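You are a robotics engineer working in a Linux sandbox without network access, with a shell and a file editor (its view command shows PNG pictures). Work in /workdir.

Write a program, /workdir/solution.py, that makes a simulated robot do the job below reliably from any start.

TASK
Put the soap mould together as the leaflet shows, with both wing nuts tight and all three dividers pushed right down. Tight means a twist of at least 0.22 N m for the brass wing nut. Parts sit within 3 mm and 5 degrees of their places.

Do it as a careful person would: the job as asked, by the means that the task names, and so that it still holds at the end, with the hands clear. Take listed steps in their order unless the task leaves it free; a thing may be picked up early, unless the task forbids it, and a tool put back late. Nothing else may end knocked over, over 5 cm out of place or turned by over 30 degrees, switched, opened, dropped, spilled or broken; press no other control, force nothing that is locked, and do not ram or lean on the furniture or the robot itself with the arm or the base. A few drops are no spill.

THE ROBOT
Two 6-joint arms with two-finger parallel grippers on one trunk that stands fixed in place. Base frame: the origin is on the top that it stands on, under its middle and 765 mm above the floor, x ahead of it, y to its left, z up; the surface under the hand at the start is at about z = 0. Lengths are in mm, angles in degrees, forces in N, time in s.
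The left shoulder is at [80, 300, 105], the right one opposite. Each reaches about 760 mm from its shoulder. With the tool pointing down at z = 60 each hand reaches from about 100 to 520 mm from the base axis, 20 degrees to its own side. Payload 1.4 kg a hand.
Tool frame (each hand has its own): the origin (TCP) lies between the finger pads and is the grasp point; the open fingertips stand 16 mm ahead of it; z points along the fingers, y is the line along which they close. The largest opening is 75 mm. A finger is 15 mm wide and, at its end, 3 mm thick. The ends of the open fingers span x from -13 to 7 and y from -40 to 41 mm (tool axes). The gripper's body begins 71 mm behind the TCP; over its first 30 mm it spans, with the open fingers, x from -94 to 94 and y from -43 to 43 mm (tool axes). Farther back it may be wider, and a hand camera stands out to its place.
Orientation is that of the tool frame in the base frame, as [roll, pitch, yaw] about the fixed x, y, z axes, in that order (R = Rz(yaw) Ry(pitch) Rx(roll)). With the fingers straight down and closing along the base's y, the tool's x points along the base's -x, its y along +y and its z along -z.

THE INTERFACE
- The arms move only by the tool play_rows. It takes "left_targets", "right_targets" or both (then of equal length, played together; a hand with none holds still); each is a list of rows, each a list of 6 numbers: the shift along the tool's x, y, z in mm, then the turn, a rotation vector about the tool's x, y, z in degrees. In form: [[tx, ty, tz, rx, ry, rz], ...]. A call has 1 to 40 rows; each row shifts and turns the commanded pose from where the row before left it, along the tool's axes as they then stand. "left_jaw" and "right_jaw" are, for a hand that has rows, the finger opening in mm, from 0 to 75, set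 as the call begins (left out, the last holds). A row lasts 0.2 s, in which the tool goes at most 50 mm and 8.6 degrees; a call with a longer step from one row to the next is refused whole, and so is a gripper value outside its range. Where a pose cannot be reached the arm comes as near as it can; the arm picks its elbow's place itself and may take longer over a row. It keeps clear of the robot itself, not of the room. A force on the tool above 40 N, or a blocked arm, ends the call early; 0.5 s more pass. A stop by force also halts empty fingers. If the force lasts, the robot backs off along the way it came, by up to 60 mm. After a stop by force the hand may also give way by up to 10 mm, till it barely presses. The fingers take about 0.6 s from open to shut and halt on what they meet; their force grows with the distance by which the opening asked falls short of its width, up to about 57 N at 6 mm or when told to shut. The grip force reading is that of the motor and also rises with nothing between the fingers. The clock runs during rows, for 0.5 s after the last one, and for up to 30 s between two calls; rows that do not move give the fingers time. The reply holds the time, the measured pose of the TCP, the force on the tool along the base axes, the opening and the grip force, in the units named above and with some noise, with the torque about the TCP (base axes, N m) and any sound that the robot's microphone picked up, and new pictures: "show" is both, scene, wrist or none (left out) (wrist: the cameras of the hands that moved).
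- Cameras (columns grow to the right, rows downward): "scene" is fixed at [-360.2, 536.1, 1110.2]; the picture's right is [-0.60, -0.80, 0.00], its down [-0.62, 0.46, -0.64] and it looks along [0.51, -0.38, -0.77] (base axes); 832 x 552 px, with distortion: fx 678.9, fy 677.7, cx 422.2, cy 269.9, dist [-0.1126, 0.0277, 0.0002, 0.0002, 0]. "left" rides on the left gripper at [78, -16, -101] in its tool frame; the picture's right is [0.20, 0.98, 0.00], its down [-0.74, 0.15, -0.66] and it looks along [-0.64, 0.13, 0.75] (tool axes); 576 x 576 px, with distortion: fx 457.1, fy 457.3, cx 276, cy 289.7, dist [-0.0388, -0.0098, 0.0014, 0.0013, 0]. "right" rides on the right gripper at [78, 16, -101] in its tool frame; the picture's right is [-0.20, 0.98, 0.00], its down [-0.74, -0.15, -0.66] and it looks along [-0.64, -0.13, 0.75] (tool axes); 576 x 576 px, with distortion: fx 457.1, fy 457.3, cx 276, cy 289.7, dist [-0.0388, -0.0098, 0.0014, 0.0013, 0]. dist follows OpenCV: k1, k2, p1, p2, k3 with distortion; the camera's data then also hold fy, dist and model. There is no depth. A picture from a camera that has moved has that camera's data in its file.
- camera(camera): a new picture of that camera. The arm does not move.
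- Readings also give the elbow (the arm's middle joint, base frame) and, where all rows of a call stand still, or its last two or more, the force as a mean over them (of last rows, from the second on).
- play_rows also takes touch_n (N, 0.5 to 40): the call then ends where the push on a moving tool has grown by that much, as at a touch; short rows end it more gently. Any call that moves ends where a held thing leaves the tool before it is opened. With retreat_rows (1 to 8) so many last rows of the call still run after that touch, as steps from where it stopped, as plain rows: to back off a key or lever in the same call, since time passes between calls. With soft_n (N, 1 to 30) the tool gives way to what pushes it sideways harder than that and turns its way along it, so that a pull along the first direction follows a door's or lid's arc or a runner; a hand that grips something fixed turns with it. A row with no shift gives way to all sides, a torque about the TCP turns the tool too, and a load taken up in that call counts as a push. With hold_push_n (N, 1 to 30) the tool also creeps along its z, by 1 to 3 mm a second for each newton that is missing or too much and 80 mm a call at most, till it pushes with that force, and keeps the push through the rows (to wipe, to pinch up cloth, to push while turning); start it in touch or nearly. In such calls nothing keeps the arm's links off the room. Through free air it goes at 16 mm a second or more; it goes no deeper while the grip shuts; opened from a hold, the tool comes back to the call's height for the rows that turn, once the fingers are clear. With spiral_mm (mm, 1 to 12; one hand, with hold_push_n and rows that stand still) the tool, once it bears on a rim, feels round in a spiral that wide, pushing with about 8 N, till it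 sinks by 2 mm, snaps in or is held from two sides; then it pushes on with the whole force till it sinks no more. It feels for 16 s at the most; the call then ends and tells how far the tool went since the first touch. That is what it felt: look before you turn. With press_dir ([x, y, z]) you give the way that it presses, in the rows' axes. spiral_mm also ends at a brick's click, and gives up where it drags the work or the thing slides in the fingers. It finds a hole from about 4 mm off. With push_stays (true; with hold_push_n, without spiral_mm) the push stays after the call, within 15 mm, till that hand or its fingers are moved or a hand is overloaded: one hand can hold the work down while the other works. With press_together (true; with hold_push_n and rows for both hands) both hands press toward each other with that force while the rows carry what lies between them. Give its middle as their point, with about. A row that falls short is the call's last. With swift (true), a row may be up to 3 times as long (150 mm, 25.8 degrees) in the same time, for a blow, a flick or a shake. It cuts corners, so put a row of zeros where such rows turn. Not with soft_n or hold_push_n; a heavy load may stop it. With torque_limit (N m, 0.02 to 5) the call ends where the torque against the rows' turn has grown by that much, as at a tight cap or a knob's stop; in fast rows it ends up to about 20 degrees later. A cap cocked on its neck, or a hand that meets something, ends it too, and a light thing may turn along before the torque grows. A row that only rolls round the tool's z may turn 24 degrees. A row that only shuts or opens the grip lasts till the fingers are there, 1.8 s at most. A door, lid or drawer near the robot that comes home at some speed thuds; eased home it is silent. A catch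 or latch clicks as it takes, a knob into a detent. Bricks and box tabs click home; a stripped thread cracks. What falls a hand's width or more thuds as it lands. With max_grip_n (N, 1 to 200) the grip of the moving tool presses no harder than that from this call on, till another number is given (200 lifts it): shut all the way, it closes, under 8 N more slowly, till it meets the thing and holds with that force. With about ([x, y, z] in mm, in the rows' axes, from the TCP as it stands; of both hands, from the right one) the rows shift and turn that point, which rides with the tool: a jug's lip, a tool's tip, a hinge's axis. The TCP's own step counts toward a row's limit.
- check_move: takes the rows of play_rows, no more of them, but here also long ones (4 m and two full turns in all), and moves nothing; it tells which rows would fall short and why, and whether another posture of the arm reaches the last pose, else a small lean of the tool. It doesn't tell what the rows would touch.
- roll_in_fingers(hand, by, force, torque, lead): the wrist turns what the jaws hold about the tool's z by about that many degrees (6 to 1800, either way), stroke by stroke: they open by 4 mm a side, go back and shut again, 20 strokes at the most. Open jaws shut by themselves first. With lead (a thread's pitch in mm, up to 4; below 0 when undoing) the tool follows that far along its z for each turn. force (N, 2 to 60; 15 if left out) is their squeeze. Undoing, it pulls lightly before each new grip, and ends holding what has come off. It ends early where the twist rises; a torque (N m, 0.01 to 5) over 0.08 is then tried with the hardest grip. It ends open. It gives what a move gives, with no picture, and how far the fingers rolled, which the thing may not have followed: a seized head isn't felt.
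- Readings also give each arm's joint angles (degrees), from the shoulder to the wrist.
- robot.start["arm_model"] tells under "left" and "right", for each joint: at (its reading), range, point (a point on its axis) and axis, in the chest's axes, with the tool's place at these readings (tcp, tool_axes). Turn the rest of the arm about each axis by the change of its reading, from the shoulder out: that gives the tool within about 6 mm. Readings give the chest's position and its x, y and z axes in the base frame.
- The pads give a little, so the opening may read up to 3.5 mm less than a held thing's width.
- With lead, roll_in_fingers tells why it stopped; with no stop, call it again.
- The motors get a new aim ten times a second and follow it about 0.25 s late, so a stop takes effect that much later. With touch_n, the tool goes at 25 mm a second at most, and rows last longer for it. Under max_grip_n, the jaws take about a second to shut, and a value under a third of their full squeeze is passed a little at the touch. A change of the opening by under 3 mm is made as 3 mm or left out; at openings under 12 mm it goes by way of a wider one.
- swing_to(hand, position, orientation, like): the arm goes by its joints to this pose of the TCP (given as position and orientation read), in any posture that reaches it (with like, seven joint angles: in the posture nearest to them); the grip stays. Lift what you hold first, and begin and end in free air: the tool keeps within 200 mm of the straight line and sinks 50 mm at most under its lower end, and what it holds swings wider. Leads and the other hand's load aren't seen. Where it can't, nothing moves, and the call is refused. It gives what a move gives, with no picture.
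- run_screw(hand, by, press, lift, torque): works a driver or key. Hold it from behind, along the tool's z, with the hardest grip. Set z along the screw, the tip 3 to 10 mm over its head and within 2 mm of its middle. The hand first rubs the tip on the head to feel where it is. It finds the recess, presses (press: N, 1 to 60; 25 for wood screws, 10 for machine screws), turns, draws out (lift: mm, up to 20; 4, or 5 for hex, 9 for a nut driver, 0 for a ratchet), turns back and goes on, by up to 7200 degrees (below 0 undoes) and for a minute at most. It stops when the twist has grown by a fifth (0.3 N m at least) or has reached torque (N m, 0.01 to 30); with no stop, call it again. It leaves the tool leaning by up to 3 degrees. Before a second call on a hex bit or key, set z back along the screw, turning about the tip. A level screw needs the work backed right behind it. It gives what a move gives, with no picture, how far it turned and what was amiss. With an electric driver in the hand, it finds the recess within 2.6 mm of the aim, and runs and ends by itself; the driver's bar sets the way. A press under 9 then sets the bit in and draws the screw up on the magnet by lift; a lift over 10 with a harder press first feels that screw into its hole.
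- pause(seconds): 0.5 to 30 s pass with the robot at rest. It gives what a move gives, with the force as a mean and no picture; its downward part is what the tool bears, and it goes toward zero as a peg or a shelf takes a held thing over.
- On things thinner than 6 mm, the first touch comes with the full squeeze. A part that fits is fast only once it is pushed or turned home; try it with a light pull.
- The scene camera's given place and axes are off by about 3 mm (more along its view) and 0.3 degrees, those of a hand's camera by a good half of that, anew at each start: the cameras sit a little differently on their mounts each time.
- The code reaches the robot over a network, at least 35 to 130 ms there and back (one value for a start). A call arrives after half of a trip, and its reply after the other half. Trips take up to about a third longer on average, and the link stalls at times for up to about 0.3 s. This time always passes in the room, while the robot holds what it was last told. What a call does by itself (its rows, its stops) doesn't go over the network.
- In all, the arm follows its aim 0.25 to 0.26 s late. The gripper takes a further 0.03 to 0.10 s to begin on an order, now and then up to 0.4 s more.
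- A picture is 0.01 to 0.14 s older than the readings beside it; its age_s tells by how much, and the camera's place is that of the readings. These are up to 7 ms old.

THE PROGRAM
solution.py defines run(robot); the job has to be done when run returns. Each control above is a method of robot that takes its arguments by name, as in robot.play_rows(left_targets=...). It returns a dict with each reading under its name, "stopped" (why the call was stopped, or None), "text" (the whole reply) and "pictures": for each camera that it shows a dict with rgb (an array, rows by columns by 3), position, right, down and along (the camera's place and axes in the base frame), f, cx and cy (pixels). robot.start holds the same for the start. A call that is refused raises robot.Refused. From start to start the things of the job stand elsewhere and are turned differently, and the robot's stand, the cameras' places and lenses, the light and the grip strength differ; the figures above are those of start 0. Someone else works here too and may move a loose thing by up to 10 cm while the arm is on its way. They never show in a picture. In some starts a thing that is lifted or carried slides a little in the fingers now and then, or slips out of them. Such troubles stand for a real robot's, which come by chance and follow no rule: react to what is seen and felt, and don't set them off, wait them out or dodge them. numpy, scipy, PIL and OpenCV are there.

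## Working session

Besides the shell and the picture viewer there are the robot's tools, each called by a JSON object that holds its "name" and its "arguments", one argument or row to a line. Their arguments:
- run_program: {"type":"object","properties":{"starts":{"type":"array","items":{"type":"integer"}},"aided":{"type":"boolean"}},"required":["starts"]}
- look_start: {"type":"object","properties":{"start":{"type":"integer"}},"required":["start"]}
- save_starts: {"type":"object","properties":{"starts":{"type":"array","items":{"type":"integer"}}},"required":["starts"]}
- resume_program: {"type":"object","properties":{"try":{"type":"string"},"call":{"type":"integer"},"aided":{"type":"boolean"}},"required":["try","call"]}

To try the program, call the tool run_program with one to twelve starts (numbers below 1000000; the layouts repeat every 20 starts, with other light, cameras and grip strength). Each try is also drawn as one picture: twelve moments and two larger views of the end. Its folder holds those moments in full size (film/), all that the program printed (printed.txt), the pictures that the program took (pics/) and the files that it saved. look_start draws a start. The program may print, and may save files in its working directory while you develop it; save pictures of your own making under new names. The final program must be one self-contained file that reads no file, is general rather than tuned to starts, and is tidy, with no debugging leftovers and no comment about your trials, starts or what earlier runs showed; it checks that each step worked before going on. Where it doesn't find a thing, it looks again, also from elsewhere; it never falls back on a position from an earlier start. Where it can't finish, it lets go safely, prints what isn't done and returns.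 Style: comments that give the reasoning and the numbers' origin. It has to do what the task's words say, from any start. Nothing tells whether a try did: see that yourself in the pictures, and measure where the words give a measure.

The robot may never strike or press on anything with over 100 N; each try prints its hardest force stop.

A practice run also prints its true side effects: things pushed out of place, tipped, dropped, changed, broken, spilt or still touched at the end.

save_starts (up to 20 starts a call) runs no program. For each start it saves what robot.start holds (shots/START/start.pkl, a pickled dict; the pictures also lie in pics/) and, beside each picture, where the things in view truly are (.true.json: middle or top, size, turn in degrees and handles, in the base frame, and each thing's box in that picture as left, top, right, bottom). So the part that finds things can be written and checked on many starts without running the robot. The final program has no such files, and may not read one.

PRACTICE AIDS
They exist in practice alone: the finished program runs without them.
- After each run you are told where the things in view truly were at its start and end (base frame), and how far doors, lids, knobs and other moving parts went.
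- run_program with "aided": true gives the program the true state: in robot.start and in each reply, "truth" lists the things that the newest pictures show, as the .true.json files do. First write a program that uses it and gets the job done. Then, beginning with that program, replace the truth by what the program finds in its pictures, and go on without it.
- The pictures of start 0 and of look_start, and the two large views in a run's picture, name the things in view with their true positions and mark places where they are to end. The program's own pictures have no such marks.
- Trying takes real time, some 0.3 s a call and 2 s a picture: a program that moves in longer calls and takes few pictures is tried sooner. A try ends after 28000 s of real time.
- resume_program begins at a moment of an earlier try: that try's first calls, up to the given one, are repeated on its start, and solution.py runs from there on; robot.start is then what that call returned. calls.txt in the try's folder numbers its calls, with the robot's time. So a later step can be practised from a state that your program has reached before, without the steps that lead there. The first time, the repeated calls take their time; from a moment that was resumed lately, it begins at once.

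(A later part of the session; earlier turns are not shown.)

```bash
cd /workdir && sed -n 1,183p src/40_vision.py; sed -n 232,417p src/40_vision.py
```

```text
# ----------------------------------------------------------------------------
# Pictures
# ----------------------------------------------------------------------------

BINS = 12                       # edge directions told apart, 15 degrees each


def camera_pose(picture):
    T = shift(*picture["position"])
    axes = np.array([picture[k] for k in ("right", "down", "along")]).T
    T[:3, :3] = Rotation.from_matrix(axes).as_matrix()
    return T


def bin_of(tangents):
    """The direction bin of the normal to these directions in a picture."""
    return np.rint(np.arctan2(tangents[..., 0], -tangents[..., 1]) * BINS / np.pi).astype(int) % BINS


class Lens:
    """A camera without its distortion, and what the robot hides from it."""

    def __init__(self, picture, scale=1.0):
        self.size = np.rint(np.array(picture["rgb"].shape[1::-1]) * scale).astype(int)
        self.focal = np.array([picture["f"], picture.get("fy", picture["f"])]) * scale
        self.centre = (np.array([picture["cx"], picture["cy"]]) + 0.5) * scale - 0.5
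        self.blocked = np.full(self.size[::-1], np.inf, np.float32)

    def project(self, points):
        return points[..., :2] / np.maximum(points[..., 2:], 1.0) * self.focal + self.centre

    def cells(self, pixels):
        u, v = np.moveaxis(np.clip(pixels + 0.5, 0, self.size - 1).astype(int), -1, 0)
        return v, u

    def block(self, pieces, balls=()):
        """Marks what lies behind these pieces and balls (camera axes) as hidden, and the rim too."""
        shapes = [(p[:, 2].mean(), cv2.convexHull(self.project(p).clip(-3000, 3000).astype(np.int32)))
                  for p in pieces if p[:, 2].max() > 15 and p[:, 2].min() > -25]
        for centre, radius in balls:
            if centre[2] > radius + 20:
                ring = circle(*centre, radius * norm(centre) / centre[2], 12)
                shapes.append((centre[2], self.project(ring).clip(-3000, 3000).astype(np.int32)))
        self.blocked[:] = np.inf
        for depth, outline in sorted(shapes, key=lambda s: -s[0]):
            cv2.fillConvexPoly(self.blocked, outline, max(float(depth) - 25, 0.0))
        self.blocked[[0, -1]] = self.blocked[:, [0, -1]] = 0
        self.blocked = cv2.erode(self.blocked, np.ones((9, 9), np.uint8))

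    def shows(self, pixels, depths):
        return (depths > 20) & (depths < self.blocked[self.cells(pixels)])


class View(Lens):
    """A picture with its edges, arranged to give the nearest one of any direction at once."""

    def __init__(self, picture, camera, scale=1.0):
        super().__init__(picture, scale)
        self.picture, self.camera = picture, camera
        K = np.array([[picture["f"], 0, picture["cx"]], [0, picture.get("fy", picture["f"]), picture["cy"]], [0, 0, 1]])
        rgb = cv2.undistort(np.ascontiguousarray(picture["rgb"]), K, np.array(picture.get("dist", np.zeros(5)), float))
        self.rgb = cv2.resize(rgb, tuple(map(int, self.size)), interpolation=cv2.INTER_AREA)
        self.smooth = cv2.GaussianBlur(self.rgb.astype(np.float32), (0, 0), 0.8)
        self.colours = None
        self.find_edges()

    def find_edges(self):
        gx, gy = (cv2.Sobel(self.smooth, cv2.CV_32F, i, 1 - i) / 8 for i in (1, 0))
        xx, xy, yy = ((a * b).sum(2) for a, b in ((gx, gx), (gx, gy), (gy, gy)))
        angle = 0.5 * np.arctan2(cv2.GaussianBlur(2 * xy, (0, 0), 1.2), cv2.GaussianBlur(xx - yy, (0, 0), 1.2))
        c, s = np.cos(angle), np.sin(angle)
        slope = np.sqrt(np.maximum(xx * c * c + 2 * xy * c * s + yy * s * s, 0))
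        v, u = np.indices(slope.shape, np.float32)
        before, after = (cv2.remap(slope, u + k * c, v + k * s, cv2.INTER_LINEAR) for k in (-1, 1))
        # The flattest quarter of the picture tells how grainy this camera is.
        floor = max(2.0, 2.5 * np.percentile(slope, 25))
        ridge = (slope > floor) & (slope >= before) & (slope > after)
        peak, before, after = slope[ridge], before[ridge], after[ridge]
        fine = 0.5 * (after - before) / (2 * peak - before - after)
        # Entry 0 stands for "no edge at all".
        self.edges = np.vstack([[-1e4, -1e4], np.c_[u[ridge] + fine * c[ridge], v[ridge] + fine * s[ridge]]]).astype(np.float32)
        self.strength = np.r_[0, peak ** 2 / (peak ** 2 + (2 * floor) ** 2)].astype(np.float32)
        rows, columns = np.nonzero(ridge)
        self.nearest = np.zeros((BINS,) + slope.shape, np.int32)
        for k in range(BINS):
            chosen = np.flatnonzero(np.abs(np.sin(angle[ridge] - k * np.pi / BINS)) < np.sin(15 * RAD))
            if len(chosen):
                free = np.ones(slope.shape, np.uint8)
                free[rows[chosen], columns[chosen]] = 0
                labels = cv2.distanceTransformWithLabels(free, cv2.DIST_L2, 3, labelType=cv2.DIST_LABEL_PIXEL)[1]
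                self.nearest[k] = chosen[labels - 1] + 1

    def match(self, pixels, bins):
        """For each pixel the way to the nearest edge of its direction, and that edge's strength."""
        found = self.nearest[(bins,) + self.cells(pixels)]
        return self.edges[found] - pixels, self.strength[found]

    def classes(self):
        """For each of COLOURS a map: above 0 where the picture has that colour, else -0.5."""
        if self.colours is None:
            # Ratios don't depend on shade; their ranges leave room for a camera's colour cast.
            r, g, b = np.moveaxis(np.log(self.smooth + 4), -1, 0)
            red, yellow = r - g, g - b
            found = np.array([(red > 0.1) & (yellow > 0.15),
                              (red < 0.15) & (red > -0.3) & (yellow > -0.02) & (yellow < 0.4) & (g < np.log(165)),
                              (red < -0.12) & (yellow < 0.02),
                              (np.abs(red) < 0.16) & (np.abs(yellow) < 0.16) & (g > np.log(120)),
                              (yellow > 0.45) & (yellow > red + 0.33)])
            # The table is wood too, so that colour proves little.
            self.colours = np.where(found, np.float32([0.1, 0.5, 0.5, 0.5, 0.5])[:, None, None], np.float32(-0.5))
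        return self.colours

    def colour_match(self, points, colours):
        """How well points (camera axes) have their materials' colours; 0 where they are hidden."""
        pixels = self.project(points)
        return self.shows(pixels, points[..., 2]) * self.classes()[(colours,) + self.cells(pixels)]


# ----------------------------------------------------------------------------
# The estimate. The arms' readings are off by degrees and the fits are tight to
# half a millimetre, so everything is measured from pictures: one Kalman filter
# holds small corrections to a tree of frames (arms, cameras, things), and each
# picture corrects all of them by the edges that it shows.
# ----------------------------------------------------------------------------

class Estimate:
    """The filter's state."""

    SIZE = 176      # room for 42 entries for each arm, and 6 for the scene camera, the fingers and each of 13 things

    def __init__(self):
        self.mean = np.zeros(self.SIZE)
        self.spread = np.zeros((self.SIZE, self.SIZE))      # the covariance
        self.used = 0

    def allot(self, count):
        self.used += count
        return slice(self.used - count, self.used)

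    def forget(self, slots, keep=0.0):
        self.mean[slots] *= keep
        self.spread[slots] *= keep
        self.spread[:, slots] *= keep


def sigmas(across, up, tilt, yaw):
    return np.array([across, across, up, tilt, tilt, yaw], float)


class Frame:
    """A pose: that of the parent frame, then a given one, then an estimated correction."""

    def __init__(self, estimate, parent=None, local=None, sigma=(0,) * 6):
        self.estimate, self.slots = estimate, estimate.allot(6)
        self.place(parent, shift() if local is None else local, sigma)

    def place(self, parent, local, sigma, pivot=None):
        self.parent, self.local = parent, local
        self.estimate.forget(self.slots)
        self.loosen(sigma, pivot)

    def loosen(self, sigma, pivot=None):
        """Adds doubt, given about a frame in the parent (else in the parent's axes, about this origin)."""
        A = adjoint(inverse(self.local) @ (shift(*self.local[:3, 3]) if pivot is None else pivot)) * sigma
        self.estimate.spread[self.slots, self.slots] += A @ A.T

    def relative(self):
        return self.local @ to_pose(self.estimate.mean[self.slots])

    def pose(self):
        return self.parent.pose() @ self.relative() if self.parent else self.relative()

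    def motion(self):
        """6 x SIZE: how this frame moves, in the outer axes, with each entry of the estimate."""
        M = self.parent.motion() if self.parent else np.zeros((6, Estimate.SIZE))
        M[:, self.slots] += adjoint(self.pose())
        return M

    def rides_on(self, other):
        return self is other or (self.parent is not None and self.parent.rides_on(other))


        return apply(self.pose(), self.shape.middle[None])[0]

    def doubt(self):
        """In mm: how well its place is known if all else were known exactly."""
        spread, own = self.estimate.spread, np.zeros(Estimate.SIZE, bool)
        own[self.slots] = True
        link = spread[own][:, ~own]
        left = spread[own][:, own] - link @ np.linalg.solve(spread[~own][:, ~own] + 1e-6 * np.eye((~own).sum()), link.T)
        return np.sqrt(np.diag(left)[:3].max().clip(0))


class Screen:
    """Bodies as things that hide others from a camera."""

    def __init__(self, camera, bodies):
        poses = [inverse(camera) @ b.pose() for b in bodies]
        self.items = [(b.shape, inverse(T), apply(T, b.shape.middle[None])[0]) for b, T in zip(bodies, poses)]

    def visible(self, points):
        """The numbers of those points (camera axes) that no body hides."""
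        keep, rays = np.arange(len(points)), unit(points)
        for shape, back, middle in self.items:
            near = np.flatnonzero(middle @ middle - (rays[keep] @ middle) ** 2 < shape.radius ** 2)
            if len(near):
                keep = np.delete(keep, near[shape.hides(back[:3, 3], apply(back, points[keep[near]]))])
        return keep


def skin_in_sight(camera, bodies, screens):
    """The bodies' surface points that no screen hides (camera axes), and their colours."""
    points = np.vstack([apply(inverse(camera) @ b.pose(), b.shape.skin) for b in bodies])
    keep = Screen(camera, screens).visible(points)
    return points[keep], np.concatenate([b.shape.colours for b in bodies])[keep]


class Contour:
    """The edge points of some bodies that a camera should see, about 4 pixels apart."""

    def __init__(self, lens, camera, bodies, screens, anywhere=False):
        parts = [(np.zeros((0, 3)), np.zeros((0, 2)), np.zeros(0, int), np.zeros(0, int))]
        for number, body in enumerate(bodies):
            shape, T = body.shape, inverse(camera) @ body.pose()
            i = shape.facing(inverse(T)[:3, 3])
            points = apply(T, shape.points[i])
            pixels = lens.project(points)
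            tangents = lens.project(apply(T, shape.points[i] + shape.tangents[i])) - pixels
            stride = np.rint(4 / np.maximum(norm(tangents, axis=1) * shape.spacing[i], 0.1)).clip(1)
            keep = (anywhere | lens.shows(pixels, points[:, 2])) & (i % stride == 0)
            parts.append((points[keep], unit(tangents[keep]), shape.edge[i[keep]], np.full(keep.sum(), number)))
        parts = [np.concatenate(p) for p in zip(*parts)]
        keep = Screen(camera, screens).visible(parts[0])
        self.points, tangents, edges, self.owner = (p[keep] for p in parts)
        self.pixels, self.depths = lens.project(self.points), self.points[:, 2]
        self.normals, self.bins = tangents[:, ::-1] * (-1, 1), bin_of(tangents)
        # Points on one edge share their errors, so a long edge counts less than its length.
        _, edges, counts = np.unique(edges * len(bodies) + self.owner, return_inverse=True, return_counts=True)
        self.weights = (counts[edges] + 4.0) ** -0.5

    def rates(self, lens, camera, bodies):
        """n x 2 x SIZE: how the points' pixels move with each entry of the estimate."""
        x, y, z = self.points.T
        o = np.zeros_like(z)
        along = np.array([[1 / z, o, -x / z ** 2], [o, 1 / z, -y / z ** 2]]).transpose(2, 0, 1) * lens.focal[:, None]
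        rates = np.concatenate([along, np.cross(self.points[:, None], along) * RAD], 2)
        out = np.zeros((len(z), 2, Estimate.SIZE))
        into_camera, own = adjoint(inverse(camera.pose())), camera.motion()
        for number in np.unique(self.owner):
            mine = self.owner == number
            out[mine] = rates[mine] @ (into_camera @ (bodies[number].motion() - own))
        return out


SHARP = 1.2         # pixels: how far a right model's edges lie from the picture's
CHANCE = 0.25       # how well a wrong pose matches on average, on this grainy table


def agreement(gaps, strength, width=SHARP):
    """From 0 to 1: how well a picture bears out each edge point."""
    return strength * np.exp(-0.5 * (gaps ** 2).sum(-1) / width ** 2)


class Fit:
    """Fits the estimate to one picture. It works in z, the change counted in standard deviations."""

    def __init__(self, estimate, view, bodies, screens, spread=None):
        self.estimate, self.view, self.bodies, self.screens = estimate, view, list(bodies), screens
        values, vectors = np.linalg.eigh(estimate.spread if spread is None else spread)
        self.root = (vectors * np.sqrt(values.clip(0)))[:, values > 1e-9]
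        self.prior, self.z = estimate.mean.copy(), np.zeros(self.root.shape[1])
        self.random = np.random.default_rng(0)
        self.move(0)

    def move(self, step):
        self.z = self.z + step
        self.estimate.mean = self.prior + self.root @ self.z
        self.contour = c = Contour(self.view, self.view.camera.pose(), self.bodies, self.screens)
        self.rates = c.rates(self.view, self.view.camera, self.bodies) @ self.root

    def equations(self, chosen, step, width=SHARP):
        """The normal equations for a further step, from the prior and the chosen points."""
        c, rates = self.contour, self.rates[chosen]
        gaps, strength = self.view.match(c.pixels[chosen] + rates @ step, c.bins[chosen])
        weights = c.weights[chosen] * strength / width ** 2 / (1 + 0.5 * (gaps ** 2).sum(1) / width ** 2) ** 2
        across = np.einsum("nik,ni->nk", rates, c.normals[chosen])
        return (np.eye(len(step)) + across.T @ (across * weights[:, None]),
                across.T @ (weights * (gaps * c.normals[chosen]).sum(1)) - self.z - step)

    def polish(self, widths=(2.0, 1.5, SHARP, SHARP, SHARP)):
        step = np.zeros_like(self.z)
        for width in widths:
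            step = step + np.linalg.solve(*self.equations(slice(None), step, width))
        self.move(step)

    def search(self, group, count=3000):
        """Finds the best fit for a group of bodies, among those that the other bodies allow.

        Parallel edges give many false local fits, so it draws many guesses,
        lets the best ones settle, and then does the same round the winner.
        """
        c = self.contour
        mine = np.isin(c.owner, [self.bodies.index(b) for b in group if b in self.bodies])
        if mine.sum() < 8:
            return
        H, g = self.equations(~mine, np.zeros_like(self.z))
        centre, root = np.linalg.solve(H, g), np.linalg.inv(np.linalg.cholesky(H)).T
        i = self.random.permutation(np.flatnonzero(mine))[:320]
        weights = c.weights[i] * mine.sum() / len(i)
        rates = self.rates[i] @ root
        # Only the few directions that move these edges are searched; sizes are in pixels.
        across = np.einsum("nik,ni->nk", rates, c.normals[i])
        squares, ways = np.linalg.eigh(across.T @ across / len(i))
        sizes = np.sqrt(squares[::-1].clip(0))
        if sizes[0] < 0.5:
            return
        ways = ways[:, ::-1][:, :min(12, (sizes > 0.15).sum())]
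        rates = (rates @ ways).astype(np.float32)
        across = np.einsum("nik,ni->nk", rates, c.normals[i])
        # Guesses are counted from the present fit, which lies at `now` in the prior.
        now = -ways.T @ np.linalg.solve(root, centre)

        def evaluate(guesses, width):
            pixels = c.pixels[i].astype(np.float32) + np.tensordot((guesses - now).astype(np.float32), rates, (1, 2))
            gaps, strength = self.view.match(pixels, c.bins[i])
            shown = self.view.shows(pixels, c.depths[i]) * weights
            scores = (shown * (agreement(gaps, strength, width) - CHANCE)).sum(1) - 0.5 * (guesses ** 2).sum(1)
            return scores, gaps, shown * strength

        def settle(guesses, widths):
            for width in widths:
                _, gaps, w = evaluate(guesses, width)
                w = w / width ** 2 / (1 + 0.5 * (gaps ** 2).sum(-1) / width ** 2) ** 2
                H = (w[:, None] * across.T) @ across + np.eye(len(now))
                g = (w * (gaps * c.normals[i]).sum(-1)) @ across - guesses
                guesses = guesses + np.linalg.solve(H, g[..., None])[..., 0]
            return guesses[np.argsort(-evaluate(guesses, 1.5)[0])]

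        best = now[None]
        for reach in (1.3, 0.4, 0.15):
            width = np.clip(0.25 * reach * sizes[0], 1.5, 4.0)
            draws = int(np.clip(40 * reach * sizes[0] ** 1.5, 60, count))
            around = best[self.random.integers(len(best), size=draws)] * (reach < 1)
            # Some guesses differ in a few directions only: that is how a fit slides along its edges.
            varied = self.random.random((draws, len(now))) < (1 if reach > 1 else 0.4)
            guesses = around + np.where(varied, reach, 0.02) * self.random.standard_normal(varied.shape)
            guesses = guesses[np.argsort(-evaluate(guesses, width)[0])[:max(24, draws // 25)]]
            best = settle(np.vstack([best, guesses]), (width, width, 0.7 * width + 0.45, 2.0, 1.5, 1.5))[:6]
        self.move(root @ ways @ (best[0] - now))

    def verdict(self):
        """For each body: the weight of its edges in view, and the share that the picture bears out."""
        c = self.contour
        found = agreement(*self.view.match(c.pixels, c.bins), 1.5)
        shown, met = (np.bincount(c.owner, w, len(self.bodies)) for w in (c.weights, c.weights * found))
        return {b: (s, m / max(s, 1e-9)) for b, s, m in zip(self.bodies, shown, met)}

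    def spread(self):
        """The doubt that is left after this fit."""
        H, _ = self.equations(slice(None), np.zeros_like(self.z))
        return self.root @ np.linalg.solve(H, self.root.T)

    def commit(self):
        self.estimate.spread = self.spread()

    def undo(self):
        self.estimate.mean = self.prior
```

```bash
cd /workdir && sed -n 50,114p src/30_shapes.py; cat dev/mj.py; cat dev/mjall.sh
```

```text
    """

    def __init__(self, pieces, marks=(), step=3.0, colour="wood"):
        self.pieces = pieces
        self.corners = np.vstack(pieces)
        self.middle = (self.corners.min(0) + self.corners.max(0)) / 2
        self.radius = norm(self.corners - self.middle, axis=1).max()
        hulls = [ConvexHull(p) for p in pieces]
        faces = [np.unique(h.equations.round(5), axis=0) for h in hulls]
        self.planes = np.vstack(faces)
        self.first_plane = np.cumsum([0] + [len(f) for f in faces[:-1]])
        edges = [e for h in hulls for e in hull_edges(h)]
        edges += [(a, b, n, n) for line, n in marks for a, b in zip(line, line[1:])]
        a, b, m, n = np.array(edges, float).transpose(1, 0, 2)
        counts = np.ceil(norm(b - a, axis=1) / step).astype(int)
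        edge = np.repeat(np.arange(len(a)), counts)
        along = np.concatenate([(np.arange(c) + 0.5) / c for c in counts])
        points = a[edge] + along[:, None] * (b - a)[edge]
        m, n = m[edge], n[edge]
        # An edge is real where an odd number of the four quarters round it is
        # solid; with an even number it is a seam in a face, or buried.
        solid = sum(self.depth(points + 0.03 * d) > 0 for d in (m - n, n - m, m + n))
        cosine = (m * n).sum(1)
        keep = (solid % 2 == 0) | (cosine > 0.9999)
        self.points, self.edge = points[keep], edge[keep]
        self.tangents = unit(b - a)[self.edge]
        self.normals = np.stack([m, n], 1)[keep]
        # Facets under 35 degrees apart stand for a round surface.
        self.rounded = ((cosine > 0.82) & (cosine < 0.9999))[keep]
        self.spacing = (norm(b - a, axis=1) / counts)[self.edge]
        self.skin = self.scatter(hulls, 400 if self.radius > 150 else 160)
        self.colours = np.full(len(self.skin), COLOURS.index(colour))

    def scatter(self, hulls, count):
        """Points strewn evenly over the surface, at which a picture should have the shape's colour."""
        random = np.random.default_rng(0)
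        triangles = np.concatenate([h.points[h.simplices] for h in hulls])
        normals = np.concatenate([h.equations[:, :3] for h in hulls])
        areas = norm(np.cross(triangles[:, 1] - triangles[:, 0], triangles[:, 2] - triangles[:, 0]), axis=1)
        i = random.choice(len(areas), 4 * count, p=areas / areas.sum())
        points = np.einsum("nj,njk->nk", random.dirichlet((1, 1, 1), len(i)), triangles[i])
        return points[self.depth(points + 0.1 * normals[i]) < 0][:count]

    def depth(self, points):
        """How far inside the shape the points lie (negative: outside)."""
        heights = points @ self.planes[:, :3].T + self.planes[:, 3]
        return -np.maximum.reduceat(heights, self.first_plane, -1).min(-1)

    def hides(self, eye, points, slack=0.25):
        """Which points the shape hides from the eye; slack spares those on its surface."""
        slope = (points - eye) @ self.planes[:, :3].T
        slope[slope == 0] = 1e-9
        t = -(self.planes[:, :3] @ eye + self.planes[:, 3] + slack) / slope
        enter = np.maximum.reduceat(np.where(slope < 0, t, 0), self.first_plane, 1)
        leave = np.minimum.reduceat(np.where(slope > 0, t, 1), self.first_plane, 1)
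        return (np.maximum(enter, 0) < np.minimum(leave, 1)).any(1)

    def turned_over(self, axis):
        """Half a turn about its middle."""
        return shift(*self.middle) @ turn(axis, 180) @ shift(*-self.middle)

    def facing(self, eye):
        """The edge points that can show from there; round surfaces show only their outline."""
        front = np.einsum("nfk,nk->nf", self.normals, eye - self.points) > 0
        return np.flatnonzero(np.where(self.rounded, front[:, 0] != front[:, 1], front.any(1)))
# offline bench built from my own shapes: drops and pushes
import os; os.environ.setdefault('OPENBLAS_NUM_THREADS','1')
exec(open('/workdir/dev/sim0.py').read())
import mujoco
def _q(T): return np.roll(Rotation.from_matrix(T[:3,:3]).as_quat(),1)
class Bench:
    def __init__(s,w,part,opening=10,mu=.5):
        A=[];n=[0]
        def geom(p,extra=''):
            n[0]+=1; A.append('<mesh name="m%d" vertex="%s"/>'%(n[0],' '.join('%.5f'%v for v in p.ravel()/1000))); return '<geom type="mesh" mesh="m%d" %s/>'%(n[0],extra)
        st=''.join(geom(apply(b.pose(),p)) for b in w.bodies if b is not part for p in b.shape.pieces)+''.join(geom(p*(1,1,.4)) for p in FOOT_PLATES)+geom(MAST[0])
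        pa=''.join(geom(p,'density="%d"'%(8000 if part.kind=='nut' else 700)) for p in part.shape.pieces)
        fs=''.join('<body mocap="true" pos="0 0 1">%s</body>'%''.join(geom(p*(1,k,1),'friction="1"') for p in FINGER) for k in(-1,1))
        s.m=mujoco.MjModel.from_xml_string('<mujoco><option timestep="0.001" cone="elliptic"/><default><geom friction="%g" solref="0.004 0.7"/></default><asset>%s</asset><worldbody><geom type="plane" size="2 2 .1"/>%s<body><freejoint/>%s</body>%s</worldbody></mujoco>'%(mu,''.join(A),st,pa,fs))
        s.d=mujoco.MjData(s.m); s.opening=opening
    def put(s,T,v=np.zeros(6)): s.d.qpos[:3]=T[:3,3]/1000; s.d.qpos[3:7]=_q(T); s.d.qvel[:6]=v
    def pose(s):
        T=shift(*s.d.qpos[:3]*1000); T[:3,:3]=Rotation.from_quat(np.roll(s.d.qpos[3:7],-1)).as_matrix(); return T
    def settle(s):
        mujoco.mj_step(s.m,s.d,900)
        for _ in range(8): s.d.qvel[:]*=.3; mujoco.mj_step(s.m,s.d,60)
        return s.pose()
    def hand(s,T,opening=None):
        for i,k in enumerate((-1,1)): s.d.mocap_pos[i]=(T@shift(0,k*(opening or s.opening)/2))[:3,3]/1000; s.d.mocap_quat[i]=_q(T)
    def slide(s,a,b):
        for T in between(a,b,np.linspace(0,1,int(apart(a,b)[0]*3)+2)): s.hand(T); mujoco.mj_step(s.m,s.d,8)
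    def push(s,first,way):
        last=shift(*way)@first; s.slide(shift(z=40)@first,first); s.slide(first,last); s.slide(last,shift(z=50)@last); s.hand(shift(z=1000)); return s.settle()
def scene(kind,seed):
    r=np.random.default_rng(seed); w,arms=setup(seed%20,kind)
    for a in arms: a.limb.joints.q=Arm.PARKED
    parts=w.of(kind); order=(1,0) if kind=='short' else range(len(parts)); k=r.integers(len(parts))
    if k: parts[0].place(w.base,seats_of(kind)[order[0]][0],np.zeros(6)); parts[0].seat=order[0]
    part,n=parts[k],order[k]; goals=w.base.pose()@seats_of(kind)[n]; A=part.pose(); B=goals[np.argmin(apart(goals,A)[1])]
    if kind=='end' and k and r.random()<.7:
        M=shift(130,r.uniform(-60,100))@turn(Z,r.uniform(40,100)); A,B=(A,M) if r.random()<.6 else (M,B)
    T=between(A,B,np.clip(r.uniform(-.15,1.1),0,1))@to_pose(np.r_[r.normal(0,3,3),r.normal(0,8,3)])
    P=apply(T,part.shape.points); t=arms[0].terrain(without=part); T=shift(z=(t.under(P,8)-P[:,2]).max()+r.uniform(8,50))@T
    b=Bench(w,part,mu=r.uniform(.4,.9)); b.put(T,np.r_[r.normal(0,.08,3),r.normal(0,2,3)]); part.place(None,b.settle(),np.zeros(6))
    return w,arms,part,n,b,r
def recover(kind,seed,log):
    w,arms,part,n,b,r=scene(kind,seed); job=Job.__new__(Job); job.world,job.arms=w,arms; job.presses=collections.Counter()
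    for other in w.of(kind):
        if other is not part and other.seat is None: other.seat=9
    for _ in range(7):
        m=part.middle(); log.append('(%.0f,%.0f,%.0f t%.0f)'%(*m,tilt_of(part.pose())))
        if job.note_seat(part): return True
        plan,carry=job.choose(kind,n)
        if plan.part is not part: return True
        if carry.cost>Plan.PUSH:
            arm,first,way=plan.push(r,_)
            if arm: part.place(None,b.push(first,way),np.zeros(6)); log.append('push'); continue
        log.append('c%.0f w%.0f'%(carry.cost,carry.hold.width)); return np.isfinite(carry.cost)
    return False
if __name__=='__main__' and sys.argv[0].endswith('mj.py'):
    kind=sys.argv[1]; seeds=eval(sys.argv[2]); ok=0; t=time.time()
    for s in seeds:
        log=[]; good=recover(kind,s,log); ok+=good; print(s,'ok' if good else 'FAIL',*log,flush=True)
    print('TOTAL',kind,ok,len(seeds),'%.0fs'%(time.time()-t))
cd /workdir
(python3 dev/mj.py side "range(0,50)" > /tmp/mj_side.txt; python3 dev/mj.py long "range(0,40)" > /tmp/mj_long.txt) & python3 dev/mj.py short "range(0,50)" > /tmp/mj_short.txt; wait; grep -hE "FAIL|TOTAL" /tmp/mj_{side,long,short}.txt | cut -c1-140
```

```bash
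cd /workdir && ls && wc -l src/*.py && ls runs 2>/dev/null | tail -5
```

```text
dev
pics
runs
shots
solution.py
src
src_018
src_022
src_029
src_037
src_040
src_042
src_043
src_044
src_045
start0
v
     8 src/00_head.py
   101 src/10_geometry.py
    62 src/20_kinematics.py
   230 src/30_shapes.py
   417 src/40_vision.py
   336 src/50_world.py
   436 src/60_arm.py
   510 src/70_grasps.py
   842 src/80_job.py
  2942 total
045_start120
045_start121
045_start123
045_start82
045_start86
```

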